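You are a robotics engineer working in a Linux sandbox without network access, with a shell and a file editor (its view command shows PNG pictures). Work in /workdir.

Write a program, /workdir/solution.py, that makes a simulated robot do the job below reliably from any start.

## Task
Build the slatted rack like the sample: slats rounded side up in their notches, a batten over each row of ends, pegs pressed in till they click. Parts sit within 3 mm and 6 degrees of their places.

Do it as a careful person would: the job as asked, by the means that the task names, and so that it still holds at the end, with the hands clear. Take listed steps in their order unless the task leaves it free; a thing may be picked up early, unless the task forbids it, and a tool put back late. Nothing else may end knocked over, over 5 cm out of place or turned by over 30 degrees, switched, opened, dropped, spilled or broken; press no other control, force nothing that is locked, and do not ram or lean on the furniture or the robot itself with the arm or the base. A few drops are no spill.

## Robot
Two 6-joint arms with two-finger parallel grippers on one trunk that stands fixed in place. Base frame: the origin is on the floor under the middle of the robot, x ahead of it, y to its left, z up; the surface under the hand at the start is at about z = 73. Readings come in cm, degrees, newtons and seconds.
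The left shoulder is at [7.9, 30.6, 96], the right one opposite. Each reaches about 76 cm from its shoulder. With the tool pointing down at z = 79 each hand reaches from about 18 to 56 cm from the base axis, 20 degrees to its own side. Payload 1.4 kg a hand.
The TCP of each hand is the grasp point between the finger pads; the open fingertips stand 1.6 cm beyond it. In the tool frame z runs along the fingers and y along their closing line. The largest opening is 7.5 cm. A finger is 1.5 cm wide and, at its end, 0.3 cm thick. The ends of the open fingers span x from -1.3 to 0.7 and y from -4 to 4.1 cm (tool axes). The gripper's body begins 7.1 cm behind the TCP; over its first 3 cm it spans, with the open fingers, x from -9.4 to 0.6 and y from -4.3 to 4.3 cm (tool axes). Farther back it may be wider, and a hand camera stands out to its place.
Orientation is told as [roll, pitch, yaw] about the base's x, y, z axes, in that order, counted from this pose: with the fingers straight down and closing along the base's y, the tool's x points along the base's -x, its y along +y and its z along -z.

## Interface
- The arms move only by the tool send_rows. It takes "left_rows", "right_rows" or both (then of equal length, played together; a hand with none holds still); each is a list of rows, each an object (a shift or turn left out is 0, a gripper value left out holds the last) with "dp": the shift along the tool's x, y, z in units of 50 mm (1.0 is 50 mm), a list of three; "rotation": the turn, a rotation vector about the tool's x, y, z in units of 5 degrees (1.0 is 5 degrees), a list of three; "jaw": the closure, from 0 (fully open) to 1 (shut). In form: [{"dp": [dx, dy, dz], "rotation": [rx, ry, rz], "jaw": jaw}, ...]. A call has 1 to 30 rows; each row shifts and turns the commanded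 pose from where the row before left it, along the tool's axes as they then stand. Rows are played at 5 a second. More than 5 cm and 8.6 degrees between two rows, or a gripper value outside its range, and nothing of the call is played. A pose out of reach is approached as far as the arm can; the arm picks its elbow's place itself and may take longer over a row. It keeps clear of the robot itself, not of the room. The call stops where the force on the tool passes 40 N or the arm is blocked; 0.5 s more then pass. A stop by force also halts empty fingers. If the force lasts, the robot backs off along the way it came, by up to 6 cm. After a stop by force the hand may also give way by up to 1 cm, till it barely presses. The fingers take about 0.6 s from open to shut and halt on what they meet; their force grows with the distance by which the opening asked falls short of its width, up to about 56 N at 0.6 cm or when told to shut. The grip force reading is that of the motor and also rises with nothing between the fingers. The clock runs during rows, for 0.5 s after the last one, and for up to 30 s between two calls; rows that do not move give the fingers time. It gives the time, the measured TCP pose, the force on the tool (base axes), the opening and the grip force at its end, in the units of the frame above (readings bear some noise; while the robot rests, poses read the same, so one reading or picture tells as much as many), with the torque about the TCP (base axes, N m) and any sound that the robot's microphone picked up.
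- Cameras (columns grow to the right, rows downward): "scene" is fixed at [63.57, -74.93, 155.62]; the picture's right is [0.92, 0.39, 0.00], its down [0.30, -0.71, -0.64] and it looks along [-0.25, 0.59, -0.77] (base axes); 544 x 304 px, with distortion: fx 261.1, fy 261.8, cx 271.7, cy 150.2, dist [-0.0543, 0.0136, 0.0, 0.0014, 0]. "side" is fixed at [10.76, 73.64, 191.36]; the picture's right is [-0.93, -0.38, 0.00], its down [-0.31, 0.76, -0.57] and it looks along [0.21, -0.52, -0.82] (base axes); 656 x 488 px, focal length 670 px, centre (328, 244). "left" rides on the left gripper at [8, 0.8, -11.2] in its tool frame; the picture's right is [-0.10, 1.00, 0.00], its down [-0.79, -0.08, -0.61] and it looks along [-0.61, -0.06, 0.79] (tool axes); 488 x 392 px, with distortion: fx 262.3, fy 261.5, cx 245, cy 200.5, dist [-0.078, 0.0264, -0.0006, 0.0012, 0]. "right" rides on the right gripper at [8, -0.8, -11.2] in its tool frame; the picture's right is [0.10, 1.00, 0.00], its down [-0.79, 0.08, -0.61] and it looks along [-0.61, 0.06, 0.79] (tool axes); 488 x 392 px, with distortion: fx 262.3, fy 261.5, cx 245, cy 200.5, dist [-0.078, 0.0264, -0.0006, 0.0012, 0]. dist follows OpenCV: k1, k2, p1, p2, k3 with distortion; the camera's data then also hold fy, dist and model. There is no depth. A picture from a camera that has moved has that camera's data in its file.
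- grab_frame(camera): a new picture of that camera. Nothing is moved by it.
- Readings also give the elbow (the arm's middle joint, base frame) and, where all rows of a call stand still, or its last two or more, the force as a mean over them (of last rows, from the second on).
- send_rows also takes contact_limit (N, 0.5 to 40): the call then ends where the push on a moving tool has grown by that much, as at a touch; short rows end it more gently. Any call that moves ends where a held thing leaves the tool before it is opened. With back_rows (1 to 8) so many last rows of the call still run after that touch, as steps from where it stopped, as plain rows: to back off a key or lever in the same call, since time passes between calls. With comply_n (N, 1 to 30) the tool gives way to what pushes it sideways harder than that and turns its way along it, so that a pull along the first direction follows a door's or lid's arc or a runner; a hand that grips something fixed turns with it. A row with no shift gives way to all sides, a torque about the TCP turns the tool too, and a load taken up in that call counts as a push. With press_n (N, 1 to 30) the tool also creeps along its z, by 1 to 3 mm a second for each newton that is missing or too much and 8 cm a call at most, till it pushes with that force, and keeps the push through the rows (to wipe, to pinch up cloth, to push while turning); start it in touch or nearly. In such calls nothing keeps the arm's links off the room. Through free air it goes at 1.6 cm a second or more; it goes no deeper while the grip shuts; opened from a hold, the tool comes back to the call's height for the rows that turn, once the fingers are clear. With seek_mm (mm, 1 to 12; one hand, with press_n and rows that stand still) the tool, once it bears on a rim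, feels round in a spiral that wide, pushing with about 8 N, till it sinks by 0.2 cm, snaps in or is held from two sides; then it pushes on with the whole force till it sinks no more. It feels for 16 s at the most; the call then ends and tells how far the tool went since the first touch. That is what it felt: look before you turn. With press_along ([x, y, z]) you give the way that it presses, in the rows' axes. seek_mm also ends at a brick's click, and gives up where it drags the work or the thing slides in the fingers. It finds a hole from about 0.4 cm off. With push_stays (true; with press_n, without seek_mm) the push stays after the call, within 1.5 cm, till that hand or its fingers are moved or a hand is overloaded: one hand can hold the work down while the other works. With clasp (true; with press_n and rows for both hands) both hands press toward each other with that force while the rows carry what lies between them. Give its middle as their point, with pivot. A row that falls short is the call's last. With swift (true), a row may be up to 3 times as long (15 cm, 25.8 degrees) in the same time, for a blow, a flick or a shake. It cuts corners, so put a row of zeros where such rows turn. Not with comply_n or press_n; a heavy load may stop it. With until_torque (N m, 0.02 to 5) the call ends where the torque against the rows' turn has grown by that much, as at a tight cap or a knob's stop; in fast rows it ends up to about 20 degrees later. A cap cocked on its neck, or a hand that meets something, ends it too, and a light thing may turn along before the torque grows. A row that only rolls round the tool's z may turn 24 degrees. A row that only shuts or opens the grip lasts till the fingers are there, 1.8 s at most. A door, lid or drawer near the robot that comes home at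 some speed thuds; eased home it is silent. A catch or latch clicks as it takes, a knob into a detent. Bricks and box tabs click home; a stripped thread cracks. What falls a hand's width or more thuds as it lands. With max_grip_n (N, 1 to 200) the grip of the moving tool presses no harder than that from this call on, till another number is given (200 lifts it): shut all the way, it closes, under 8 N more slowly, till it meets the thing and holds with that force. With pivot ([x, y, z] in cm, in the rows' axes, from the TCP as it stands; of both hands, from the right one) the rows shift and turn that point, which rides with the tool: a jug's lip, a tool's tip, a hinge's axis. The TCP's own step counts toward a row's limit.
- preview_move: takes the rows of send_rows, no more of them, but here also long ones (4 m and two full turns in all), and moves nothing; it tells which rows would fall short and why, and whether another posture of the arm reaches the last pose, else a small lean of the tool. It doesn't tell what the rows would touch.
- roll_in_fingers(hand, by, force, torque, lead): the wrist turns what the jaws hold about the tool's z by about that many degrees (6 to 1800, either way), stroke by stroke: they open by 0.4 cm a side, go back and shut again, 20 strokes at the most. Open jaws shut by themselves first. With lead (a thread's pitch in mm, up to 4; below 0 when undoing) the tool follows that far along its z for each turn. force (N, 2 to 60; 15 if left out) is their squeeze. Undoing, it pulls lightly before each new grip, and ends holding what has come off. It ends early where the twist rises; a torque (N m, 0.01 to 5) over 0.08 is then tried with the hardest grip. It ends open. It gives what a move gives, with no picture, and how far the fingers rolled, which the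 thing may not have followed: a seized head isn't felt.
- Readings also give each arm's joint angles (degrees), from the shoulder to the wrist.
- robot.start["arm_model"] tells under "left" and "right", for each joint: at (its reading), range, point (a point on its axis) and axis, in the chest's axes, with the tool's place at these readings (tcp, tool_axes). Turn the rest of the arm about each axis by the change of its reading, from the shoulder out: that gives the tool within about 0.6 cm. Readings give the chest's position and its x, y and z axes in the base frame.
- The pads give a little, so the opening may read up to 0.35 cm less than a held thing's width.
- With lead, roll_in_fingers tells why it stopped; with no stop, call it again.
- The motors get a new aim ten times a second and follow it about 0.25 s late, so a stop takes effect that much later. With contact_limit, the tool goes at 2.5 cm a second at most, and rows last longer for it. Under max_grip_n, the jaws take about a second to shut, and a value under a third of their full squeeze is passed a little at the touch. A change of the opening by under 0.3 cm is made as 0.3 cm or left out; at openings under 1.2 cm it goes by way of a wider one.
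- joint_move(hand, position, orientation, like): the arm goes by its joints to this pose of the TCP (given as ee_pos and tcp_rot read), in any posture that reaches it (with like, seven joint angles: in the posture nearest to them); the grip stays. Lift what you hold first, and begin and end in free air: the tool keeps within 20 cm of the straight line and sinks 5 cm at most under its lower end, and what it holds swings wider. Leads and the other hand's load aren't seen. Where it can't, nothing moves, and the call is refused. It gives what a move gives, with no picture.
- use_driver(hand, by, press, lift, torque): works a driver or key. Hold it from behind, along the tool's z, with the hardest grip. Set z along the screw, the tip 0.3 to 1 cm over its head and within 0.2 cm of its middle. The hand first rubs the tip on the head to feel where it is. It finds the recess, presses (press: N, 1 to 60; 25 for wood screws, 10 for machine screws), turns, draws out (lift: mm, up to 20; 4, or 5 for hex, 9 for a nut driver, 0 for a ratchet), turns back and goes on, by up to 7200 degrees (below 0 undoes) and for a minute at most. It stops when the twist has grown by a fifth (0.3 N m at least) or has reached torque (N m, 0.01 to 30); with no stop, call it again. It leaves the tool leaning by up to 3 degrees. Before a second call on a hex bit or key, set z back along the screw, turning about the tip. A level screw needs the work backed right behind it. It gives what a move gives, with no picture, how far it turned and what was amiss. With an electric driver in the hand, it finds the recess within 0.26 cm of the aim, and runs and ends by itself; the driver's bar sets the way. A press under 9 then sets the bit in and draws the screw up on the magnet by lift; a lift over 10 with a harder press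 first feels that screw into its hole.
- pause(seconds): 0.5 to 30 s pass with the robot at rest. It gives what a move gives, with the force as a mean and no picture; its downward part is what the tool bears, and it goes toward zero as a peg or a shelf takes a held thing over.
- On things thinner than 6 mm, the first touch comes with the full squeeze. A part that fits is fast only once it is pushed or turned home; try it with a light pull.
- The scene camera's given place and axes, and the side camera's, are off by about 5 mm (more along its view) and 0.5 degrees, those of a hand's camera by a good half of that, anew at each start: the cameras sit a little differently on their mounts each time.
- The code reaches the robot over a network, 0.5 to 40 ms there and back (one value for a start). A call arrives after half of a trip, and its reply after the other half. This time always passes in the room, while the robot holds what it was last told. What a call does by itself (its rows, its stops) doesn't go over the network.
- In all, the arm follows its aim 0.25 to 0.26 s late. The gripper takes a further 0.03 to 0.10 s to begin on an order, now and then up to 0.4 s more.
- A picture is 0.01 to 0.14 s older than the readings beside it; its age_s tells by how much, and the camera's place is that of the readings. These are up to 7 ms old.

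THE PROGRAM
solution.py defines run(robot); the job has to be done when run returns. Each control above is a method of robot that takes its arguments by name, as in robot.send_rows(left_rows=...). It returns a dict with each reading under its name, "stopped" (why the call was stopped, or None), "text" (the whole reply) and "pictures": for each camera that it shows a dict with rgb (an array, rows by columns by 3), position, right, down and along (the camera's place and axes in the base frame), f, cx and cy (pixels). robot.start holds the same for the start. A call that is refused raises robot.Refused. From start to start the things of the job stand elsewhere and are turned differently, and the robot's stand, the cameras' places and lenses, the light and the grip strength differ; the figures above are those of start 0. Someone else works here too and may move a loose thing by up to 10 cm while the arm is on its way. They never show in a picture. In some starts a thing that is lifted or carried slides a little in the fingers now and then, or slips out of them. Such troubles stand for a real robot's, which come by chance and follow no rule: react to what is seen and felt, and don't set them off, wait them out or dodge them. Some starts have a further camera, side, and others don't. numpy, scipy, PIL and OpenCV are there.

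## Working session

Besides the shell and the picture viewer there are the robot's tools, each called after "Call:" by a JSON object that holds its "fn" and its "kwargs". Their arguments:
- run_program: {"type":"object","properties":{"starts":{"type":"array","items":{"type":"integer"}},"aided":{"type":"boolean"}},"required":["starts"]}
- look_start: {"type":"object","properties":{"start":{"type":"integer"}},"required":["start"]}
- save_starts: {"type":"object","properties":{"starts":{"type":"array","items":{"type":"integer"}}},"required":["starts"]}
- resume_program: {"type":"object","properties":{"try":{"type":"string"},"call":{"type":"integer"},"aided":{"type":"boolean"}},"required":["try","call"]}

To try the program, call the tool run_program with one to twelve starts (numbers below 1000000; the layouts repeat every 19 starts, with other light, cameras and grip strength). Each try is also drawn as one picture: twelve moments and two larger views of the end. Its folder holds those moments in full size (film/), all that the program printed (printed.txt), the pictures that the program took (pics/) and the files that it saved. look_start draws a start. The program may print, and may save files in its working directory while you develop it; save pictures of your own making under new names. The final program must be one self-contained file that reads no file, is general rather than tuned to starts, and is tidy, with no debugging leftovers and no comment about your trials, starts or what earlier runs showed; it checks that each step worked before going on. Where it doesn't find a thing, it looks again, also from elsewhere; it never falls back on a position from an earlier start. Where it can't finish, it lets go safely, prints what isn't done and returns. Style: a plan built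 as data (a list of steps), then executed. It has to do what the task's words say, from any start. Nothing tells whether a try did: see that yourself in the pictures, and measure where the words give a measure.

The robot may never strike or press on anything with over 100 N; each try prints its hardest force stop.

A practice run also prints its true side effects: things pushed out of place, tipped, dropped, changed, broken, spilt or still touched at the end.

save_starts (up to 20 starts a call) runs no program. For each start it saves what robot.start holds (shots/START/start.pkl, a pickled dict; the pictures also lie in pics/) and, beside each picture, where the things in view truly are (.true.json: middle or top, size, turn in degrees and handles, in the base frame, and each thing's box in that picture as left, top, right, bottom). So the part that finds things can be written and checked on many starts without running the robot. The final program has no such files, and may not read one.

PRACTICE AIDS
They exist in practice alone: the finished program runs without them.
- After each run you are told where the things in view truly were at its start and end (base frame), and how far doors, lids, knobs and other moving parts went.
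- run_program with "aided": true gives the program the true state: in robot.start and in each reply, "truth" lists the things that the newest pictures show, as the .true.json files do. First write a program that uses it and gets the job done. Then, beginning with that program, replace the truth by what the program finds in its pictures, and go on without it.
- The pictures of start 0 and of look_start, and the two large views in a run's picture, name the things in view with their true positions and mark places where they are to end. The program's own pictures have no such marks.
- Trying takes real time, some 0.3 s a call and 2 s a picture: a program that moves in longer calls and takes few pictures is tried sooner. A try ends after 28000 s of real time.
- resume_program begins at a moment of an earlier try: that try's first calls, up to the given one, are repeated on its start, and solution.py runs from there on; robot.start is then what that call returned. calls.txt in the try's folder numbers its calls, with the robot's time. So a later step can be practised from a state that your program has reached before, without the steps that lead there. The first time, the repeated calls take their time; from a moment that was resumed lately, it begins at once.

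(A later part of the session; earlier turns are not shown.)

Call:
{"fn": "run_program", "kwargs": {"starts": [13,14,15,16,17,18,19,20,21,22,23,24], "aided": true}}

```text
start 13: the program ran to its end; ended at 1422 s after 753 calls; force stops 0; side effects: none; picture: runs/034_start13/film.png
truly, at the start (base frame, cm): notched rack frame middle [56.5, -5.0, 74.5], turned -90.0 degrees; wide green slat middle [56.3, 20.5, 73.6], turned 95.0 degrees; narrow pale slat middle [56.8, 27.3, 73.6], turned -96.0 degrees; narrow pale slat middle [70.4, 34.4, 73.6], turned -85.0 degrees; narrow pale slat middle [43.2, 30.5, 73.6], turned 176.0 degrees; wide green slat middle [67.3, -41.6, 73.6], turned 66.0 degrees; narrow pale slat middle [63.6, 15.8, 73.6], turned 94.0 degrees; narrow pale slat middle [57.4, -25.1, 73.6], turned 89.0 degrees; narrow pale slat middle [56.2, -30.3, 73.6], turned -89.0 degrees; wide green slat middle [50.8, -51.2, 73.6], turned 90.0 degrees; dark batten middle [36.8, 18.3, 73.5], turned 88.0 degrees; dark batten middle [42.0, -3.1, 73.5], turned -91.0 degrees; wooden peg middle [52.9, -38.9, 73.9], turned -76.0 degrees; wooden peg middle [35.2, -17.1, 73.9], turned 96.0 degrees; wooden peg middle [35.6, -22.8, 73.7], turned 38.0 degrees; wooden peg middle [47.9, -41.9, 73.7], turned 35.0 degrees
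truly, at the end (base frame, cm): notched rack frame middle [56.4, -5.0, 74.5], turned -90.0 degrees; wide green slat middle [56.5, 8.4, 75.4], turned 90.0 degrees; narrow pale slat middle [56.5, -1.7, 75.4], turned -90.0 degrees; narrow pale slat middle [56.5, 5.0, 75.4], turned -90.0 degrees; narrow pale slat middle [56.5, 1.8, 76.0], turned 90.0 degrees; wide green slat middle [56.5, -5.0, 75.4], turned 90.0 degrees; narrow pale slat middle [56.5, -8.4, 75.4], turned 90.0 degrees; narrow pale slat middle [56.5, -11.7, 75.4], turned 90.0 degrees; narrow pale slat middle [56.5, -15.1, 75.4], turned -90.0 degrees; wide green slat middle [56.4, -18.4, 75.4], turned 90.0 degrees; dark batten middle [65.0, -4.8, 77.3], turned 103.0 degrees; dark batten middle [51.7, -5.0, 76.8], turned -88.0 degrees; wooden peg middle [52.9, -38.9, 73.9], turned -76.0 degrees; wooden peg middle [35.2, -17.1, 73.9], turned 96.0 degrees; wooden peg middle [35.6, -22.8, 73.7], turned 38.0 degrees; wooden peg middle [47.9, -41.9, 73.7], turned 35.0 degrees
| 18  left camera sees too little of frame| [stock 36: 15+0] | 85  slat 7 from right does not lie in its notches| [stock 95: 8+7] | 112  held thing left tool| [stock 122: 6+9] | 127  left arm does not reach| [stock 147: 5+9] | 162  frame is not where it was| [stock 182: 4+10] | 201  frame is not where it was| [stock 221: 4+10] | 221  far batten is out of reach| [stock 241: 4+10] | 241  far batten is out of reach| [stock 261: 4+10] | 261  far batten is out of reach| | 261 r left peg), set_peg (near right peg), set_peg (ne|

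start 14: the program ran to its end; ended at 1075 s after 644 calls; force stops 0; side effects: none; picture: runs/034_start14/film.png
truly, at the start (base frame, cm): notched rack frame middle [51.8, 3.8, 74.5], turned -91.0 degrees; wide green slat middle [51.1, 26.9, 73.6], turned -91.0 degrees; narrow pale slat middle [41.7, 41.5, 73.6], turned -102.0 degrees; narrow pale slat middle [51.5, 37.0, 73.6], turned -90.0 degrees; narrow pale slat middle [56.8, 32.4, 73.6], turned 99.0 degrees; wide green slat middle [59.7, -32.5, 73.6], turned -85.0 degrees; narrow pale slat middle [36.3, 28.2, 73.6], turned 168.0 degrees; narrow pale slat middle [52.1, -19.4, 73.6], turned -106.0 degrees; narrow pale slat middle [50.9, -28.0, 73.6], turned -90.0 degrees; wide green slat middle [54.4, -42.5, 73.6], turned 112.0 degrees; dark batten middle [31.0, 0.0, 73.5], turned -90.0 degrees; dark batten middle [36.8, 0.0, 73.5], turned -90.0 degrees; wooden peg middle [27.6, -26.5, 73.9], turned 36.0 degrees; wooden peg middle [26.6, -13.1, 73.9], turned 121.0 degrees; wooden peg middle [42.2, -41.6, 73.7], turned -109.0 degrees; wooden peg middle [32.9, -20.8, 73.7], turned 35.0 degrees
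truly, at the end (base frame, cm): notched rack frame middle [51.8, 3.8, 74.5], turned -91.0 degrees; wide green slat middle [52.1, 17.2, 75.4], turned -91.0 degrees; narrow pale slat middle [52.0, 13.8, 75.4], turned -91.0 degrees; narrow pale slat middle [52.0, 10.5, 75.4], turned -91.0 degrees; narrow pale slat middle [51.9, 7.2, 75.4], turned 89.0 degrees; wide green slat middle [51.8, 3.8, 75.4], turned -91.0 degrees; narrow pale slat middle [51.8, 0.5, 75.4], turned 89.0 degrees; narrow pale slat middle [51.7, -2.8, 75.4], turned -91.0 degrees; narrow pale slat middle [51.6, -6.2, 75.4], turned -91.0 degrees; wide green slat middle [51.6, -9.5, 75.4], turned 89.0 degrees; dark batten middle [43.2, 4.0, 76.6], turned -91.0 degrees; dark batten middle [60.3, 3.7, 76.6], turned -91.0 degrees; wooden peg middle [43.5, 20.3, 76.3], turned -164.0 degrees; wooden peg middle [60.7, 20.0, 76.3], turned 94.0 degrees; wooden peg middle [60.1, -12.6, 76.4], turned 141.0 degrees; wooden peg middle [42.9, -12.3, 76.4], turned 179.0 degrees
[stock 18: 15+0] | 68  pale slat is not where it was| [stock 78: 8+7] [stock 168: 0+15] | 168 The rack is built.|

start 15: the program ran to its end; ended at 2717 s after 1573 calls; force stops 1, the hardest at 126 N; side effects: none; picture: runs/034_start15/film.png
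truly, at the start (base frame, cm): notched rack frame middle [56.8, -5.4, 74.5], turned -93.0 degrees; wide green slat middle [48.1, 22.3, 73.6], turned -95.0 degrees; narrow pale slat middle [55.4, 39.6, 73.6], turned -119.0 degrees; narrow pale slat middle [49.8, 30.7, 73.6], turned -91.0 degrees; narrow pale slat middle [63.5, 26.5, 73.6], turned -90.0 degrees; wide green slat middle [60.2, -38.3, 73.6], turned -103.0 degrees; narrow pale slat middle [57.7, 17.9, 73.6], turned -92.0 degrees; narrow pale slat middle [57.6, -28.2, 73.6], turned -93.0 degrees; narrow pale slat middle [56.5, -32.0, 73.6], turned -89.0 degrees; wide green slat middle [56.8, -46.9, 73.6], turned 98.0 degrees; dark batten middle [35.2, -0.3, 73.5], turned -92.0 degrees; dark batten middle [42.1, -8.8, 73.5], turned -87.0 degrees; wooden peg middle [42.6, -48.0, 73.9], turned -35.0 degrees; wooden peg middle [35.0, -48.5, 73.9], turned -91.0 degrees; wooden peg middle [46.0, -40.0, 73.7], turned 117.0 degrees; wooden peg middle [43.2, -32.0, 73.7], turned -31.0 degrees
truly, at the end (base frame, cm): notched rack frame middle [47.1, -4.3, 74.5], turned -98.0 degrees; wide green slat middle [49.1, 9.0, 75.4], turned -98.0 degrees; narrow pale slat middle [48.1, 2.3, 75.4], turned -98.0 degrees; narrow pale slat middle [47.7, -1.0, 75.4], turned -98.0 degrees; narrow pale slat middle [48.6, 5.7, 75.4], turned 17.0 degrees; wide green slat middle [47.2, -4.3, 75.4], turned -98.0 degrees; narrow pale slat middle [46.7, -7.6, 75.4], turned -98.0 degrees; narrow pale slat middle [46.3, -10.9, 75.4], turned -98.0 degrees; narrow pale slat middle [45.8, -14.2, 75.4], turned -98.0 degrees; wide green slat middle [45.3, -17.5, 75.4], turned 82.0 degrees; dark batten middle [38.5, -3.0, 76.6], turned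 -98.0 degrees; dark batten middle [55.6, -5.5, 76.6], turned -98.0 degrees; wooden peg middle [57.9, 10.7, 76.3], turned 126.0 degrees; wooden peg middle [36.3, -19.2, 76.4], turned 127.0 degrees; wooden peg middle [53.3, -21.6, 76.4], turned 154.0 degrees; wooden peg middle [40.9, 13.1, 76.4], turned 35.0 degrees
[stock 28: 15+0] | 68  held thing left tool| [stock 88: 10+5] | 99  held thing left tool| [stock 119: 9+6] | 130  pale slat is not where it was| [stock 150: 8+7] | 154  pale slat is not where it was| [stock 174: 8+7] | 175  pale slat is not where it was| [stock 195: 8+7] | 200  pale slat is not where it was| [stock 220: 8+7] | 242  right arm is held back| [stock 262: 6+9] | 315  arm was blocked| [stock 335: 2+13] | 346  fingers missed peg| [stock 366: 1+14] | 371  force on tool passed its limit at 126 N (readings | [stock 381: 1+14] | 414  near batten is out of reach| [stock 424: 0+15] | 424  near batten is out of reach| [stock 434: 0+15] | 434  near batten is out of reach| [stock 444: 0+15] | 444  near batten is out of reach| [stock 454: 0+15] | 454  near batten is out of reach| [stock 464: 0+15] | 464  near batten is out of reach| [stock 474: 0+15] | 474  near batten is out of reach| | 474 Not done: push_rack_back (near batten)|

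start 16: the program ran to its end; ended at 802 s after 444 calls; force stops 1, the hardest at 44 N; side effects: sl slat2 is still touched; sl batten0 is still touched; picture: runs/034_start16/film.png
truly, at the start (base frame, cm): notched rack frame middle [49.0, -4.9, 74.5], turned -92.0 degrees; wide green slat middle [60.6, 23.5, 73.6], turned -94.0 degrees; narrow pale slat middle [47.0, 41.1, 73.6], turned -43.0 degrees; narrow pale slat middle [51.3, 31.2, 73.6], turned -92.0 degrees; narrow pale slat middle [40.4, 23.3, 73.6], turned -88.0 degrees; wide green slat middle [48.3, -40.2, 73.6], turned -96.0 degrees; narrow pale slat middle [44.1, 16.3, 73.6], turned -94.0 degrees; narrow pale slat middle [48.6, -26.1, 73.6], turned -92.0 degrees; narrow pale slat middle [51.7, -31.1, 73.6], turned -81.0 degrees; wide green slat middle [45.1, -45.9, 73.6], turned 89.0 degrees; dark batten middle [26.3, 10.4, 73.5], turned -87.0 degrees; dark batten middle [33.6, -5.5, 73.5], turned -84.0 degrees; wooden peg middle [23.8, -14.5, 73.9], turned 60.0 degrees; wooden peg middle [24.9, -35.9, 73.9], turned 123.0 degrees; wooden peg middle [30.5, -49.9, 73.7], turned 119.0 degrees; wooden peg middle [38.0, -32.2, 73.7], turned 91.0 degrees
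truly, at the end (base frame, cm): notched rack frame middle [46.5, -0.5, 74.5], turned -91.0 degrees; wide green slat middle [60.6, 23.5, 73.6], turned -94.0 degrees; narrow pale slat middle [47.0, 41.1, 73.6], turned -43.0 degrees; narrow pale slat middle [29.1, 21.7, 75.1], turned 180.0 degrees; narrow pale slat middle [47.6, 2.9, 76.0], turned -90.0 degrees; wide green slat middle [46.6, -0.6, 75.4], turned -91.0 degrees; narrow pale slat middle [46.6, -3.9, 75.4], turned -91.0 degrees; narrow pale slat middle [46.5, -7.2, 75.4], turned -91.0 degrees; narrow pale slat middle [46.5, -10.6, 75.4], turned -91.0 degrees; wide green slat middle [46.4, -13.9, 75.4], turned 89.0 degrees; dark batten middle [28.5, 14.8, 73.6], turned -92.0 degrees; dark batten middle [33.6, -5.5, 73.5], turned -84.0 degrees; wooden peg middle [23.8, -14.5, 73.9], turned 60.0 degrees; wooden peg middle [24.9, -35.9, 73.9], turned 123.0 degrees; wooden peg middle [30.5, -49.9, 73.7], turned 119.0 degrees; wooden peg middle [38.0, -32.2, 73.7], turned 91.0 degrees
[stock 28: 15+0] | 29  green slat is not where it was| [stock 49: 15+0] | 93  slat 6 from right does not lie in its notches| [stock 113: 9+5] | 115  held thing left tool| [stock 135: 9+5] | 152  arm was blocked (hand on something outside)| | 152  left arm is held back| | 152  force on tool passed its limit at 44 N (readings a| | 152  left arm is held back| | 152  left arm is held back| | 152  left arm is held back| | 152  left arm is held back| | 152  left arm is held back| | 152 g (far right peg), set_peg (far left peg), set_peg|

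start 17: the program ran to its end; ended at 1198 s after 756 calls; force stops 0; side effects: none; picture: runs/034_start17/film.png
truly, at the start (base frame, cm): notched rack frame middle [46.1, 8.4, 74.5], turned -92.0 degrees; wide green slat middle [36.1, 37.4, 73.6], turned -99.0 degrees; narrow pale slat middle [46.5, 53.3, 73.6], turned 83.0 degrees; narrow pale slat middle [35.4, 46.7, 73.6], turned 92.0 degrees; narrow pale slat middle [46.0, 42.6, 73.6], turned -91.0 degrees; wide green slat middle [44.4, -22.7, 73.6], turned -82.0 degrees; narrow pale slat middle [41.2, 30.6, 73.6], turned 97.0 degrees; narrow pale slat middle [46.4, -12.8, 73.6], turned -92.0 degrees; narrow pale slat middle [44.7, -17.0, 73.6], turned -90.0 degrees; wide green slat middle [42.1, -30.9, 73.6], turned 78.0 degrees; dark batten middle [26.5, 14.6, 73.5], turned -91.0 degrees; dark batten middle [31.1, 6.4, 73.5], turned -90.0 degrees; wooden peg middle [22.9, -32.6, 73.9], turned 135.0 degrees; wooden peg middle [23.3, -26.8, 73.9], turned 40.0 degrees; wooden peg middle [24.0, -21.7, 73.7], turned 70.0 degrees; wooden peg middle [21.2, -2.5, 73.7], turned -40.0 degrees
truly, at the end (base frame, cm): notched rack frame middle [46.0, 8.5, 74.5], turned -92.0 degrees; wide green slat middle [46.6, 21.8, 75.4], turned -92.0 degrees; narrow pale slat middle [46.5, 18.5, 75.4], turned 88.0 degrees; narrow pale slat middle [46.3, 15.2, 75.4], turned 88.0 degrees; narrow pale slat middle [46.2, 11.8, 75.4], turned -92.0 degrees; wide green slat middle [46.1, 8.5, 75.4], turned -92.0 degrees; narrow pale slat middle [46.0, 5.1, 75.4], turned 88.0 degrees; narrow pale slat middle [45.8, 1.8, 75.4], turned -92.0 degrees; narrow pale slat middle [45.7, -1.6, 75.4], turned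 -92.0 degrees; wide green slat middle [45.6, -4.9, 75.4], turned 88.0 degrees; dark batten middle [37.5, 8.8, 76.6], turned -92.0 degrees; dark batten middle [55.1, 8.2, 76.6], turned -94.0 degrees; wooden peg middle [54.0, -8.1, 77.5], turned 127.0 degrees; wooden peg middle [23.3, -26.8, 73.9], turned 40.0 degrees; wooden peg middle [24.0, -21.7, 73.7], turned 70.0 degrees; wooden peg middle [21.2, -2.5, 73.7], turned -40.0 degrees
[stock 18: 15+0] | 104  far batten is out of reach| [stock 114: 3+12] | 114  far batten is out of reach| [stock 134: 3+12] | 134  far batten is out of reach| [stock 154: 3+12] | 154  far batten is out of reach| [stock 174: 3+12] | 174  far batten is out of reach| [stock 194: 3+12] | 194  far batten is out of reach| [stock 214: 3+12] | 214  far batten is out of reach| | 214 tten (far batten), set_peg (far left peg), set_peg|

start 18: the program ran to its end; ended at 1867 s after 1106 calls; force stops 0; side effects: none; picture: runs/034_start18/film.png
truly, at the start (base frame, cm): notched rack frame middle [52.2, 0.8, 74.5], turned -95.0 degrees; wide green slat middle [51.5, 27.5, 73.6], turned -89.0 degrees; narrow pale slat middle [33.3, 28.8, 73.6], turned 37.0 degrees; narrow pale slat middle [56.7, 39.5, 73.6], turned -88.0 degrees; narrow pale slat middle [51.0, 32.9, 73.6], turned -95.0 degrees; wide green slat middle [38.3, -34.3, 73.6], turned -2.0 degrees; narrow pale slat middle [55.1, 23.4, 73.6], turned 88.0 degrees; narrow pale slat middle [62.4, -31.5, 73.6], turned 75.0 degrees; narrow pale slat middle [55.5, -20.0, 73.6], turned 89.0 degrees; wide green slat middle [54.8, -44.5, 73.6], turned 71.0 degrees; dark batten middle [31.6, 1.8, 73.5], turned -90.0 degrees; dark batten middle [36.8, -2.3, 73.5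], turned -92.0 degrees; wooden peg middle [26.1, -27.4, 73.9], turned -151.0 degrees; wooden peg middle [44.3, -31.4, 73.9], turned 176.0 degrees; wooden peg middle [31.1, -46.5, 73.7], turned -154.0 degrees; wooden peg middle [25.1, -6.0, 73.5], turned -179.0 degrees
truly, at the end (base frame, cm): notched rack frame middle [52.1, 0.8, 74.5], turned -95.0 degrees; wide green slat middle [52.2, 0.8, 75.4], turned -95.0 degrees; narrow pale slat middle [52.5, 4.2, 75.4], turned 85.0 degrees; narrow pale slat middle [53.0, 10.9, 75.4], turned -95.0 degrees; narrow pale slat middle [52.8, 7.5, 75.4], turned -95.0 degrees; wide green slat middle [53.3, 14.2, 75.4], turned -95.0 degrees; narrow pale slat middle [51.9, -2.5, 75.4], turned 85.0 degrees; narrow pale slat middle [51.4, -9.1, 75.4], turned 85.0 degrees; narrow pale slat middle [51.6, -5.9, 75.4], turned 85.0 degrees; wide green slat middle [51.1, -12.5, 75.4], turned 85.0 degrees; dark batten middle [54.8, 1.0, 77.4], turned -143.0 degrees; dark batten middle [60.8, 0.2, 76.6], turned -95.0 degrees; wooden peg middle [37.8, 2.9, 73.7], turned 110.0 degrees; wooden peg middle [81.9, -36.5, 73.7], turned -49.0 degrees; wooden peg middle [59.3, -16.1, 76.3], turned 138.0 degrees; wooden peg middle [62.1, 16.4, 76.4], turned -173.0 degrees
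[stock 28: 15+0] | 136  arm was blocked| [stock 146: 3+12] | 165  near batten is not where it was| [stock 185: 2+12] | 185  no batten can be brought to its place| [stock 205: 2+12] | 205  no batten can be brought to its place| [stock 225: 2+12] | 225  no batten can be brought to its place| [stock 245: 2+12] | 245  no batten can be brought to its place| [stock 265: 2+12] | 265  no batten can be brought to its place| [stock 285: 2+12] | 285  no batten can be brought to its place| | 285 Not done: lay_batten (near batten), set_peg (near |

start 19: the program ran to its end; ended at 1738 s after 965 calls; force stops 0; side effects: none; picture: runs/034_start19/film.png
truly, at the start (base frame, cm): notched rack frame middle [50.8, -6.6, 74.5], turned -88.0 degrees; wide green slat middle [51.6, 21.9, 73.6], turned -88.0 degrees; narrow pale slat middle [45.5, 35.6, 73.6], turned -96.0 degrees; narrow pale slat middle [33.8, 22.1, 73.6], turned -41.0 degrees; narrow pale slat middle [54.7, 30.7, 73.6], turned -87.0 degrees; wide green slat middle [60.2, -40.8, 73.6], turned 99.0 degrees; narrow pale slat middle [52.8, 15.2, 73.6], turned -84.0 degrees; narrow pale slat middle [47.3, -27.0, 73.6], turned -89.0 degrees; narrow pale slat middle [57.1, -31.0, 73.6], turned -92.0 degrees; wide green slat middle [46.0, -50.6, 73.6], turned 100.0 degrees; dark batten middle [31.0, -5.0, 73.5], turned -90.0 degrees; dark batten middle [35.4, -5.4, 73.5], turned -89.0 degrees; wooden peg middle [44.2, -43.2, 73.9], turned -57.0 degrees; wooden peg middle [26.2, -9.4, 73.9], turned 102.0 degrees; wooden peg middle [25.9, -20.8, 73.7], turned 167.0 degrees; wooden peg middle [41.1, -35.1, 73.7], turned 52.0 degrees
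truly, at the end (base frame, cm): notched rack frame middle [50.7, -6.6, 74.5], turned -88.0 degrees; wide green slat middle [50.8, -6.6, 75.4], turned -88.0 degrees; narrow pale slat middle [50.5, 3.4, 75.4], turned -88.0 degrees; narrow pale slat middle [50.7, -3.3, 75.4], turned -88.0 degrees; narrow pale slat middle [51.6, 0.1, 76.1], turned -88.0 degrees; wide green slat middle [51.3, -20.0, 75.4], turned 92.0 degrees; narrow pale slat middle [51.0, -9.9, 76.0], turned -87.0 degrees; narrow pale slat middle [50.9, -13.3, 75.4], turned -88.0 degrees; narrow pale slat middle [51.1, -16.7, 75.4], turned -88.0 degrees; wide green slat middle [50.3, 6.7, 75.4], turned 92.0 degrees; dark batten middle [50.4, -6.6, 77.2], turned -57.0 degrees; dark batten middle [53.7, -6.5, 77.3], turned -59.0 degrees; wooden peg middle [44.2, -43.2, 73.9], turned -57.0 degrees; wooden peg middle [26.2, -9.4, 73.9], turned 102.0 degrees; wooden peg middle [25.9, -20.8, 73.7], turned 167.0 degrees; wooden peg middle [41.1, -35.1, 73.7], turned 52.0 degrees
| 18  left camera sees too little of frame| [stock 46: 15+0] | 47  green slat is not where it was| [stock 67: 15+0] | 117  slat 7 from right does not lie in its notches| [stock 137: 8+6] | 153  slat does not go into its notches| [stock 173: 8+6] | 190  slat does not go into its notches| [stock 200: 8+7] | 210  fingers missed green slat| [stock 220: 7+8] | 222  fingers missed green slat| [stock 232: 7+8] | 234  fingers missed green slat| [stock 244: 7+8] | 246  fingers missed green slat| [stock 256: 7+8] | 275  far batten is not where it was| [stock 295: 5+9] | 304  far batten is not where it was| [stock 324: 4+9] | 324  no green slat can be brought to its place| [stock 344: 4+9] | 344  no green slat can be brought to its place| | 344 g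 (far right peg), set_peg (far left peg), set_peg|

start 20: the program ran to its end; ended at 1189 s after 664 calls; force stops 0; side effects: none; picture: runs/034_start20/film.png
truly, at the start (base frame, cm): notched rack frame middle [58.3, 1.2, 74.5], turned -96.0 degrees; wide green slat middle [61.5, 27.9, 73.6], turned -89.0 degrees; narrow pale slat middle [56.1, 41.3, 73.6], turned -95.0 degrees; narrow pale slat middle [57.0, 37.0, 73.6], turned -86.0 degrees; narrow pale slat middle [58.3, 32.3, 73.6], turned -90.0 degrees; wide green slat middle [57.4, -31.2, 73.6], turned -92.0 degrees; narrow pale slat middle [59.1, 22.6, 73.6], turned -92.0 degrees; narrow pale slat middle [55.8, -20.5, 73.6], turned -95.0 degrees; narrow pale slat middle [59.3, -44.2, 73.6], turned 89.0 degrees; wide green slat middle [56.7, -38.2, 73.6], turned -83.0 degrees; dark batten middle [35.0, 10.0, 73.5], turned -89.0 degrees; dark batten middle [42.0, 1.2, 73.5], turned -94.0 degrees; wooden peg middle [31.5, -30.7, 73.9], turned -76.0 degrees; wooden peg middle [43.6, -37.2, 73.9], turned 29.0 degrees; wooden peg middle [44.0, -43.4, 73.7], turned -90.0 degrees; wooden peg middle [62.7, -26.7, 73.7], turned -161.0 degrees
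truly, at the end (base frame, cm): notched rack frame middle [58.2, 1.2, 74.5], turned -96.0 degrees; wide green slat middle [59.6, 14.4, 75.4], turned -96.0 degrees; narrow pale slat middle [59.3, 11.2, 75.4], turned -96.0 degrees; narrow pale slat middle [59.0, 7.8, 75.4], turned -96.0 degrees; narrow pale slat middle [58.6, 4.5, 75.4], turned -96.0 degrees; wide green slat middle [58.3, 1.1, 75.4], turned -96.0 degrees; narrow pale slat middle [58.0, -2.2, 75.4], turned -96.0 degrees; narrow pale slat middle [57.6, -5.5, 75.4], turned -96.0 degrees; narrow pale slat middle [57.3, -8.9, 75.4], turned 84.0 degrees; wide green slat middle [57.0, -12.1, 75.4], turned -96.0 degrees; dark batten middle [49.9, 2.0, 76.6], turned -95.0 degrees; dark batten middle [60.7, -1.7, 77.0], turned -61.0 degrees; wooden peg middle [65.2, -15.9, 76.4], turned 153.0 degrees; wooden peg middle [43.6, -37.2, 73.9], turned 29.0 degrees; wooden peg middle [44.0, -43.4, 73.7], turned -90.0 degrees; wooden peg middle [62.7, -26.7, 73.7], turned -161.0 degrees
[stock 18: 15+0] | 130  arm was blocked| [stock 140: 3+12] | 140  far batten is out of reach| [stock 150: 3+12] | 150  far batten is out of reach| [stock 160: 3+12] | 160  far batten is out of reach| [stock 170: 3+12] | 170  far batten is out of reach| [stock 180: 3+12] | 180  far batten is out of reach| [stock 190: 3+12] | 190  far batten is out of reach| [stock 200: 3+12] | 200  far batten is out of reach| | 200 r left peg), set_peg (near right peg), set_peg (ne|

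start 21: the program ran to its end; ended at 1231 s after 721 calls; force stops 0; side effects: none; picture: runs/034_start21/film.png
truly, at the start (base frame, cm): notched rack frame middle [51.5, 0.0, 74.5], turned -90.0 degrees; wide green slat middle [50.9, 26.4, 73.6], turned -90.0 degrees; narrow pale slat middle [56.3, 41.0, 73.6], turned -95.0 degrees; narrow pale slat middle [52.3, 36.2, 73.6], turned -89.0 degrees; narrow pale slat middle [54.2, 31.2, 73.6], turned -83.0 degrees; wide green slat middle [52.5, -31.7, 73.6], turned -89.0 degrees; narrow pale slat middle [51.8, 21.0, 73.6], turned -97.0 degrees; narrow pale slat middle [63.1, -20.5, 73.6], turned -92.0 degrees; narrow pale slat middle [53.7, -27.7, 73.6], turned -92.0 degrees; wide green slat middle [55.7, -35.6, 73.6], turned -90.0 degrees; dark batten middle [27.9, -17.3, 73.5], turned 93.0 degrees; dark batten middle [37.1, 14.2, 73.5], turned -94.0 degrees; wooden peg middle [40.0, -44.7, 73.9], turned 180.0 degrees; wooden peg middle [64.6, -41.4, 73.9], turned -62.0 degrees; wooden peg middle [34.6, -17.4, 73.7], turned -83.0 degrees; wooden peg middle [40.5, -36.7, 73.7], turned -31.0 degrees
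truly, at the end (base frame, cm): notched rack frame middle [51.3, 0.1, 74.5], turned -90.0 degrees; wide green slat middle [51.3, 13.5, 75.4], turned -90.0 degrees; narrow pale slat middle [51.2, 10.1, 75.4], turned -90.0 degrees; narrow pale slat middle [51.2, 6.8, 75.4], turned -90.0 degrees; narrow pale slat middle [51.3, 3.4, 75.4], turned -90.0 degrees; wide green slat middle [51.4, 0.1, 75.4], turned -90.0 degrees; narrow pale slat middle [51.4, -3.3, 75.4], turned -90.0 degrees; narrow pale slat middle [51.4, -6.6, 75.4], turned -90.0 degrees; narrow pale slat middle [51.3, -10.0, 75.4], turned -90.0 degrees; wide green slat middle [51.4, -13.3, 75.4], turned -90.0 degrees; dark batten middle [59.9, 0.1, 76.6], turned 90.0 degrees; dark batten middle [42.6, 0.0, 76.6], turned -90.0 degrees; wooden peg middle [42.8, -16.3, 76.4], turned -167.0 degrees; wooden peg middle [64.6, -41.4, 73.9], turned -62.0 degrees; wooden peg middle [60.0, -16.2, 76.3], turned -108.0 degrees; wooden peg middle [59.9, 16.4, 76.4], turned 46.0 degrees
[stock 18: 15+0] | 26  pale slat is not where it was| [stock 36: 14+1] | 150  frame is not where it was| [stock 160: 1+14] [stock 183: 0+15] | 183 The rack is built.|

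start 22: the program ran to its end; ended at 1264 s after 678 calls; force stops 0; side effects: none; picture: runs/034_start22/film.png
truly, at the start (base frame, cm): notched rack frame middle [52.7, -4.2, 74.5], turned 90.0 degrees; wide green slat middle [48.4, 21.9, 73.6], turned -92.0 degrees; narrow pale slat middle [43.8, 37.1, 73.6], turned -78.0 degrees; narrow pale slat middle [39.4, 31.8, 73.6], turned -88.0 degrees; narrow pale slat middle [57.3, 27.5, 73.6], turned -90.0 degrees; wide green slat middle [46.8, -37.7, 73.6], turned -94.0 degrees; narrow pale slat middle [54.6, 17.1, 73.6], turned -89.0 degrees; narrow pale slat middle [53.3, -27.9, 73.6], turned -85.0 degrees; narrow pale slat middle [57.1, -32.6, 73.6], turned -86.0 degrees; wide green slat middle [49.4, -43.9, 73.6], turned -94.0 degrees; dark batten middle [31.2, -1.6, 73.5], turned -87.0 degrees; dark batten middle [38.4, -7.4, 73.5], turned -89.0 degrees; wooden peg middle [29.4, -32.4, 73.9], turned 22.0 degrees; wooden peg middle [59.2, -51.7, 73.9], turned -168.0 degrees; wooden peg middle [27.0, -46.1, 73.7], turned 70.0 degrees; wooden peg middle [38.9, -28.4, 73.7], turned 154.0 degrees
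truly, at the end (base frame, cm): notched rack frame middle [52.7, -4.3, 74.5], turned 90.0 degrees; wide green slat middle [52.8, 9.1, 75.4], turned -90.0 degrees; narrow pale slat middle [52.8, 5.8, 75.4], turned -90.0 degrees; narrow pale slat middle [52.8, 2.4, 75.4], turned -90.0 degrees; narrow pale slat middle [52.8, -0.9, 75.4], turned -90.0 degrees; wide green slat middle [52.7, -4.3, 75.4], turned -90.0 degrees; narrow pale slat middle [53.4, -7.5, 76.0], turned -90.0 degrees; narrow pale slat middle [52.7, -11.0, 75.4], turned -90.0 degrees; narrow pale slat middle [52.7, -14.3, 75.4], turned -90.0 degrees; wide green slat middle [52.7, -17.6, 75.4], turned -90.0 degrees; dark batten middle [31.2, -1.6, 73.5], turned -87.0 degrees; dark batten middle [59.5, 0.8, 77.3], turned -85.0 degrees; wooden peg middle [29.4, -32.4, 73.9], turned 22.0 degrees; wooden peg middle [59.2, -51.7, 73.9], turned -168.0 degrees; wooden peg middle [27.0, -46.1, 73.7], turned 70.0 degrees; wooden peg middle [38.9, -28.4, 73.7], turned 154.0 degrees
[stock 18: 15+0] | 47  slat 4 from right does not lie in its notches| [stock 57: 11+4] | 123  frame is not where it was| [stock 133: 5+10] | 134  frame is not where it was| [stock 144: 5+10] | 168  far batten is out of reach| [stock 178: 5+10] | 180  far batten is out of reach| [stock 190: 5+10] | 190  far batten is out of reach| [stock 200: 5+10] | 200  far batten is out of reach| [stock 210: 5+10] | 210  far batten is out of reach| | 210 r left peg), set_peg (near right peg), set_peg (ne|

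start 23: the program ran to its end; ended at 1348 s after 754 calls; force stops 0; side effects: none; picture: runs/034_start23/film.png
truly, at the start (base frame, cm): notched rack frame middle [56.8, -9.3, 74.5], turned -91.0 degrees; wide green slat middle [47.4, 17.1, 73.6], turned 82.0 degrees; narrow pale slat middle [45.6, 31.5, 73.6], turned -83.0 degrees; narrow pale slat middle [52.8, 27.2, 73.6], turned -89.0 degrees; narrow pale slat middle [52.3, 23.7, 73.6], turned -90.0 degrees; wide green slat middle [69.0, -46.5, 73.6], turned -86.0 degrees; narrow pale slat middle [52.1, 11.8, 73.6], turned -96.0 degrees; narrow pale slat middle [54.2, -29.3, 73.6], turned -91.0 degrees; narrow pale slat middle [62.7, -40.1, 73.6], turned -97.0 degrees; wide green slat middle [40.8, -55.5, 73.6], turned 104.0 degrees; dark batten middle [32.9, -6.5, 73.5], turned -90.0 degrees; dark batten middle [38.6, -7.3, 73.5], turned -90.0 degrees; wooden peg middle [61.3, -55.3, 73.9], turned -93.0 degrees; wooden peg middle [34.6, -32.7, 73.9], turned -43.0 degrees; wooden peg middle [49.3, -47.6, 73.7], turned 130.0 degrees; wooden peg middle [56.0, -49.5, 73.7], turned -36.0 degrees
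truly, at the end (base frame, cm): notched rack frame middle [56.7, -9.4, 74.5], turned -91.0 degrees; wide green slat middle [47.4, 17.1, 73.6], turned 82.0 degrees; narrow pale slat middle [57.1, -2.6, 76.0], turned -90.0 degrees; narrow pale slat middle [52.8, 27.2, 73.6], turned -89.0 degrees; narrow pale slat middle [56.8, -6.0, 75.4], turned -91.0 degrees; wide green slat middle [56.8, -9.4, 75.4], turned -91.0 degrees; narrow pale slat middle [57.1, -12.8, 76.0], turned -91.0 degrees; narrow pale slat middle [56.7, -16.1, 75.4], turned -91.0 degrees; narrow pale slat middle [57.1, -19.5, 76.0], turned -91.0 degrees; wide green slat middle [56.6, -22.7, 75.4], turned 89.0 degrees; dark batten middle [32.9, -6.5, 73.5], turned -90.0 degrees; dark batten middle [38.6, -7.3, 73.5], turned -90.0 degrees; wooden peg middle [61.3, -55.3, 73.9], turned -93.0 degrees; wooden peg middle [34.6, -32.7, 73.9], turned -43.0 degrees; wooden peg middle [49.3, -47.6, 73.7], turned 130.0 degrees; wooden peg middle [56.0, -49.5, 73.7], turned -36.0 degrees
[stock 18: 15+0] | 33  slat 2 from right does not lie in its notches| [stock 53: 13+2] | 72  slat 4 from right does not lie in its notches| [stock 92: 11+4] | 117  pale slat is not where it was| [stock 137: 9+6] | 145  slat 7 from right does not lie in its notches| [stock 165: 8+7] | 166  pale slat is not where it was| [stock 186: 8+7] | 187  pale slat is not where it was| [stock 207: 8+7] | 208  pale slat is not where it was| [stock 228: 7+7] | 228  no pale slat can be brought to its place| [stock 248: 7+7] | 248  no pale slat can be brought to its place| [stock 268: 7+7] | 268  no pale slat can be brought to its place| [stock 288: 7+7] | 288  no pale slat can be brought to its place| | 288 r left peg), set_peg (near right peg),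 set_peg (ne|

start 24: the program ran to its end; ended at 1644 s after 952 calls; force stops 0; side effects: none; picture: runs/034_start24/film.png
truly, at the start (base frame, cm): notched rack frame middle [55.1, -1.4, 74.5], turned -88.0 degrees; wide green slat middle [58.2, 26.8, 73.6], turned -92.0 degrees; narrow pale slat middle [56.4, 43.0, 73.6], turned -108.0 degrees; narrow pale slat middle [68.0, 33.8, 73.6], turned -92.0 degrees; narrow pale slat middle [40.1, 35.2, 73.6], turned 166.0 degrees; wide green slat middle [55.8, -41.5, 73.6], turned 88.0 degrees; narrow pale slat middle [59.8, 22.5, 73.6], turned -85.0 degrees; narrow pale slat middle [55.0, -22.2, 73.6], turned -93.0 degrees; narrow pale slat middle [56.0, -26.3, 73.6], turned -94.0 degrees; wide green slat middle [53.7, -32.7, 73.6], turned -81.0 degrees; dark batten middle [34.7, 4.1, 73.5], turned -95.0 degrees; dark batten middle [41.8, 0.0, 73.5], turned -90.0 degrees; wooden peg middle [35.5, -28.6, 73.9], turned -95.0 degrees; wooden peg middle [40.3, -46.5, 73.9], turned -105.0 degrees; wooden peg middle [43.3, -39.0, 73.7], turned 65.0 degrees; wooden peg middle [35.2, -17.4, 73.7], turned 121.0 degrees
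truly, at the end (base frame, cm): notched rack frame middle [51.2, -1.2, 74.5], turned -89.0 degrees; wide green slat middle [51.0, 12.1, 75.4], turned -89.0 degrees; narrow pale slat middle [51.1, 8.8, 75.4], turned -89.0 degrees; narrow pale slat middle [51.2, 2.1, 75.4], turned -89.0 degrees; narrow pale slat middle [51.1, 5.5, 75.4], turned 91.0 degrees; wide green slat middle [51.7, -14.6, 75.4], turned 92.0 degrees; narrow pale slat middle [51.4, -4.6, 75.4], turned -89.0 degrees; narrow pale slat middle [51.5, -7.9, 75.4], turned -88.0 degrees; narrow pale slat middle [51.6, -11.3, 75.4], turned -88.0 degrees; wide green slat middle [51.3, -1.2, 75.4], turned -89.0 degrees; dark batten middle [42.6, -1.4, 76.6], turned -88.0 degrees; dark batten middle [59.9, -1.0, 76.6], turned -89.0 degrees; wooden peg middle [42.2, 14.9, 76.4], turned -104.0 degrees; wooden peg middle [60.3, -17.3, 76.3], turned -104.0 degrees; wooden peg middle [43.1, -17.7, 76.4], turned -81.0 degrees; wooden peg middle [59.4, 15.3, 76.4], turned 136.0 degrees
[stock 28: 15+0] | 140  arm was blocked| [stock 160: 3+12] | 205  near batten is out of reach| [stock 215: 0+15] | 215  near batten is out of reach| [stock 225: 0+15] | 225  near batten is out of reach| [stock 235: 0+15] | 235  near batten is out of reach| [stock 245: 0+15] | 245  near batten is out of reach| [stock 255: 0+15] | 255  near batten is out of reach| [stock 265: 0+15] | 265  near batten is out of reach| | 265 Not done: push_rack_back (near batten)|
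```

```bash
cd /workdir && for r in 13 16 19 22 23; do echo "== $r"; python tmp/log.py 034_start$r list 0 400 peck seated setback | cut -c1-200 | head -34; done
```

```text
== 13
18 setback why=Setback: the left camera sees too little of the frame
42 peck miss=[[0.04, -0.02, 0.14], [0.04, -0.02, 0.05]]
43 seated miss=[[0.02, 0.07, -0.01], [0.02, 0.0, 0.11]]
49 peck miss=[[-0.0, -0.04, 0.18], [-0.0, -0.01, 0.09]]
50 seated miss=[[0.09, -0.02, 0.02], [0.09, -0.02, 0.06]]
56 peck miss=[[0.02, -0.03, 0.16], [0.02, 0.02, 0.13]]
57 seated miss=[[0.02, -0.02, -0.03], [0.02, 0.02, 0.1]]
63 peck miss=[[-0.14, -0.05, 0.18], [-0.14, -0.01, 0.16]]
64 seated miss=[[0.03, -0.02, 0.07], [0.03, -0.04, 0.1]]
70 peck miss=[[0.01, 0.03, 0.24], [0.01, 0.05, 0.14]]
71 seated miss=[[0.05, 0.0, 0.07], [0.05, 0.03, 0.09]]
77 peck miss=[[-0.03, -0.02, 0.17], [-0.03, -0.0, 0.15]]
78 seated miss=[[0.06, -0.0, 0.06], [0.06, -0.03, 0.09]]
84 peck miss=[[-0.2, 0.01, 0.28], [-0.2, 0.03, -0.12]]
85 seated miss=[[0.16, 0.03, 0.02], [0.12, 0.16, 1.27]]
85 setback why=Setback: the slat 7 from the right does not lie in its notches
101 peck miss=[[-0.06, -0.04, 0.2], [-0.06, -0.01, 0.11]]
102 seated miss=[[0.03, -0.03, -0.08], [0.03, 0.0, 0.09]]
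109 peck miss=[[-0.0, -0.05, 0.31], [-0.0, -0.07, 0.2]]
110 seated miss=[[-0.0, -0.04, -0.02], [-0.0, -0.09, 0.03]]
112 setback why=Setback: stopped in row 9 (right hand): the held thing left the tool; the commanded pose is now the measured one
127 setback why=Setback: the left arm does not reach
162 setback why=Setback: the frame is not where it was
201 setback why=Setback: the frame is not where it was
221 setback why=Setback: the far batten is out of reach
241 setback why=Setback: the far batten is out of reach
261 setback why=Setback: the far batten is out of reach
261 setback why=Not done: lay_batten (far batten), lay_batten (near batten), set_peg (far right peg), set_peg (far left peg), set_peg (near right peg), set_peg (near left peg), draw_rack_near (near ba
== 16
29 setback why=Setback: the green slat is not where it was
56 peck miss=[[0.03, -0.03, 0.14], [0.03, -0.01, 0.09]]
57 seated miss=[[0.0, 0.05, 0.17], [0.0, 0.07, 0.09]]
63 peck miss=[[-0.0, -0.04, 0.17], [-0.0, -0.03, 0.08]]
64 seated miss=[[0.09, -0.03, -0.0], [0.09, -0.03, 0.06]]
70 peck miss=[[-0.01, 0.06, 0.29], [-0.01, 0.04, 0.25]]
71 seated miss=[[0.07, 0.06, 0.06], [0.07, 0.04, 0.07]]
77 peck miss=[[0.02, -0.03, 0.27], [0.02, -0.06, 0.13]]
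78 seated miss=[[0.02, 0.0, -0.04], [0.02, -0.01, 0.1]]
85 peck miss=[[0.03, -0.0, 0.16], [0.03, -0.03, 0.12]]
86 seated miss=[[0.07, 0.0, 0.06], [0.07, -0.04, 0.19]]
92 peck miss=[[0.11, -0.01, 0.43], [0.11, -0.06, 0.44]]
93 seated miss=[[0.19, -0.01, 0.03], [0.14, -0.16, 1.41]]
93 setback why=Setback: the slat 6 from the right does not lie in its notches
115 setback why=Setback: stopped in row 9 (left hand): the held thing left the tool; the commanded pose is now the measured one
141 peck miss=[[0.09, -0.1, 2.11], [0.07, -0.03, 2.99]]
145 peck miss=[[0.65, -0.07, 2.33], [0.64, -0.16, 2.97]]
149 peck miss=[[0.9, -0.1, 2.42], [0.88, 0.08, 3.12]]
152 setback why=Setback: stopped in row 7 (left hand): the arm was blocked (hand on something outside); the commanded pose is now the measured one
152 setback why=Setback: the left arm is held back
152 setback why=Setback: stopped in row 9 (left hand): the force on the tool passed its limit at 44 N (the readings are from after the stop); the commanded pose is now the measured one
152 setback why=Setback: the left arm is held back
152 setback why=Setback: the left arm is held back
152 setback why=Setback: the left arm is held back
152 setback why=Setback: the left arm is held back
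152 setback why=Setback: the left arm is held back
152 setback why=Not done: seat_slat (slat 6 from the right), seat_slat (slat 7 from the right), seat_slat (slat 8 from the right), seat_slat (slat 9 from the right), lay_batten (far batten), lay_batte
== 19
18 setback why=Setback: the left camera sees too little of the frame
47 setback why=Setback: the green slat is not where it was
73 peck miss=[[0.05, -0.02, 0.24], [0.05, -0.0, 0.1]]
74 seated miss=[[0.08, 0.0, 0.06], [0.08, 0.02, 0.07]]
80 peck miss=[[-0.06, -0.03, 0.24], [-0.07, 0.02, 0.08]]
81 seated miss=[[0.04, 0.01, 0.02], [0.04, -0.01, 0.07]]
88 peck miss=[[-0.1, 0.05, 0.18], [-0.1, -0.04, 0.37]]
89 seated miss=[[0.01, -0.03, -0.05], [0.01, 0.05, 0.03]]
95 peck miss=[[-0.04, 0.02, 0.26], [-0.04, 0.15, 0.24]]
96 seated miss=[[-0.01, -0.05, -0.02], [-0.02, 0.11, 0.64]]
102 peck miss=[[0.03, -0.01, 0.21], [0.03, 0.03, 0.11]]
103 seated miss=[[0.08, -0.03, 0.06], [0.07, 0.06, 0.18]]
109 peck miss=[[0.09, 0.02, 0.12], [0.09, 0.0, 0.1]]
110 seated miss=[[0.07, 0.03, 0.06], [0.07, 0.01, 0.11]]
116 peck miss=[[0.16, 0.0, 0.33], [0.16, 0.11, 0.36]]
117 seated miss=[[0.0, 0.0, 0.0], [0.0, 0.0, 0.0]]
117 setback why=Setback: the slat 7 from the right does not lie in its notches
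143 peck miss=[[0.29, -0.1, 1.51], [0.26, -0.04, 2.59]]
145 peck miss=[[0.38, -0.11, 1.63], [0.35, -0.03, 2.61]]
147 peck miss=[[0.41, -0.18, 1.75], [0.4, -0.16, 2.28]]
151 peck miss=[[0.42, -0.05, 1.66], [0.41, -0.03, 2.21]]
153 peck miss=[[0.48, -0.09, 1.63], [0.47, -0.09, 2.2]]
153 setback why=Setback: the slat does not go into its notches
179 peck miss=[[0.66, 0.18, 1.35], [0.61, -0.22, 2.56]]
182 peck miss=[[0.3, 0.11, 1.57], [0.27, 0.09, 2.61]]
184 peck miss=[[1.0, 0.18, 1.4], [0.96, -0.1, 2.61]]
188 peck miss=[[0.4, 0.16, 1.34], [0.36, 0.12, 2.56]]
190 peck miss=[[0.51, 0.15, 1.32], [0.47, 0.08, 2.56]]
190 setback why=Setback: the slat does not go into its notches
207 peck miss=[[0.0, 0.01, 0.26], [0.0, 0.01, 0.17]]
208 seated miss=[[0.07, 0.02, 0.05], [0.07, 0.0, 0.07]]
210 setback why=Setback: the fingers missed the green slat
222 setback why=Setback: the fingers missed the green slat
234 setback why=Setback: the fingers missed the green slat
== 22
25 peck miss=[[0.03, -0.03, 0.24], [0.03, 0.02, 0.21]]
26 seated miss=[[0.07, 0.06, 0.06], [0.07, 0.04, 0.1]]
32 peck miss=[[0.01, -0.02, 0.13], [0.01, -0.0, 0.1]]
33 seated miss=[[0.09, -0.01, 0.02], [0.09, -0.01, 0.06]]
39 peck miss=[[-0.03, -0.02, 0.18], [-0.03, -0.04, 0.08]]
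40 seated miss=[[0.03, -0.01, -0.02], [0.03, -0.04, 0.08]]
46 peck miss=[[0.09, 0.02, 0.39], [0.09, 0.06, 0.39]]
47 seated miss=[[0.32, 0.05, 0.16], [0.28, 0.17, 1.33]]
47 setback why=Setback: the slat 4 from the right does not lie in its notches
64 peck miss=[[-0.0, -0.03, 0.28], [-0.0, -0.03, 0.25]]
65 seated miss=[[0.01, 0.02, 0.15], [0.01, -0.03, 0.09]]
72 peck miss=[[-0.01, 0.03, 0.34], [-0.01, 0.03, 0.31]]
73 seated miss=[[0.07, 0.01, 0.05], [0.07, -0.01, 0.07]]
79 peck miss=[[-0.02, -0.0, 0.43], [-0.02, -0.0, 0.28]]
80 seated miss=[[-0.0, -0.02, -0.0], [-0.0, 0.04, 0.12]]
87 peck miss=[[-0.01, 0.04, 0.23], [-0.01, 0.01, 0.14]]
88 seated miss=[[0.08, 0.04, 0.03], [0.08, 0.02, 0.09]]
94 peck miss=[[0.01, 0.01, 0.16], [0.01, -0.0, 0.09]]
95 seated miss=[[0.02, -0.06, 0.1], [0.02, -0.07, 0.09]]
123 setback why=Setback: the frame is not where it was
134 setback why=Setback: the frame is not where it was
168 setback why=Setback: the far batten is out of reach
180 setback why=Setback: the far batten is out of reach
190 setback why=Setback: the far batten is out of reach
200 setback why=Setback: the far batten is out of reach
210 setback why=Setback: the far batten is out of reach
210 setback why=Not done: lay_batten (far batten), lay_batten (near batten), set_peg (far right peg), set_peg (far left peg), set_peg (near right peg), set_peg (near left peg), draw_rack_near (near ba
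== 23
24 peck miss=[[-0.03, -0.01, 0.16], [-0.03, 0.02, 0.16]]
25 seated miss=[[-0.03, 0.08, 0.11], [-0.03, 0.05, 0.08]]
32 peck miss=[[0.15, 0.01, 0.29], [0.15, -0.05, 0.29]]
33 seated miss=[[0.19, 0.03, 0.05], [0.14, -0.07, 1.47]]
33 setback why=Setback: the slat 2 from the right does not lie in its notches
59 peck miss=[[0.2, 0.0, 0.05], [0.11, -0.35, 1.79]]
63 peck miss=[[0.03, -0.03, 0.33], [0.03, -0.04, 0.24]]
64 seated miss=[[0.08, -0.01, 0.05], [0.08, -0.04, 0.1]]
71 peck miss=[[0.21, 0.04, 0.35], [0.21, -0.03, 0.37]]
72 seated miss=[[0.37, -0.0, 0.19], [0.34, -0.07, 1.34]]
72 setback why=Setback: the slat 4 from the right does not lie in its notches
99 peck miss=[[0.02, -0.01, 0.43], [0.02, -0.06, 0.4]]
100 seated miss=[[0.05, -0.01, 0.1], [0.05, -0.05, 0.13]]
107 peck miss=[[0.59, -0.44, 1.37], [0.59, -0.62, 1.42]]
111 peck miss=[[0.74, -0.55, 1.37], [0.74, -0.55, 1.55]]
115 peck miss=[[0.03, 0.03, 0.36], [0.03, 0.1, 0.45]]
116 seated miss=[[0.06, 0.08, 0.07], [0.06, 0.03, 0.07]]
117 setback why=Setback: the pale slat is not where it was
144 peck miss=[[0.02, -0.01, 0.48], [0.02, -0.01, 0.39]]
145 seated miss=[[0.18, 0.03, 0.0], [0.13, 0.15, 1.39]]
145 setback why=Setback: the slat 7 from the right does not lie in its notches
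166 setback why=Setback: the pale slat is not where it was
187 setback why=Setback: the pale slat is not where it was
208 setback why=Setback: the pale slat is not where it was
228 setback why=Setback: no pale slat can be brought to its place
248 setback why=Setback: no pale slat can be brought to its place
268 setback why=Setback: no pale slat can be brought to its place
288 setback why=Setback: no pale slat can be brought to its place
288 setback why=Not done: seat_slat (slat 8 from the right), seat_slat (slat 9 from the right), lay_batten (far batten), lay_batten (near batten), set_peg (far right peg), set_peg (far left peg), set_
```

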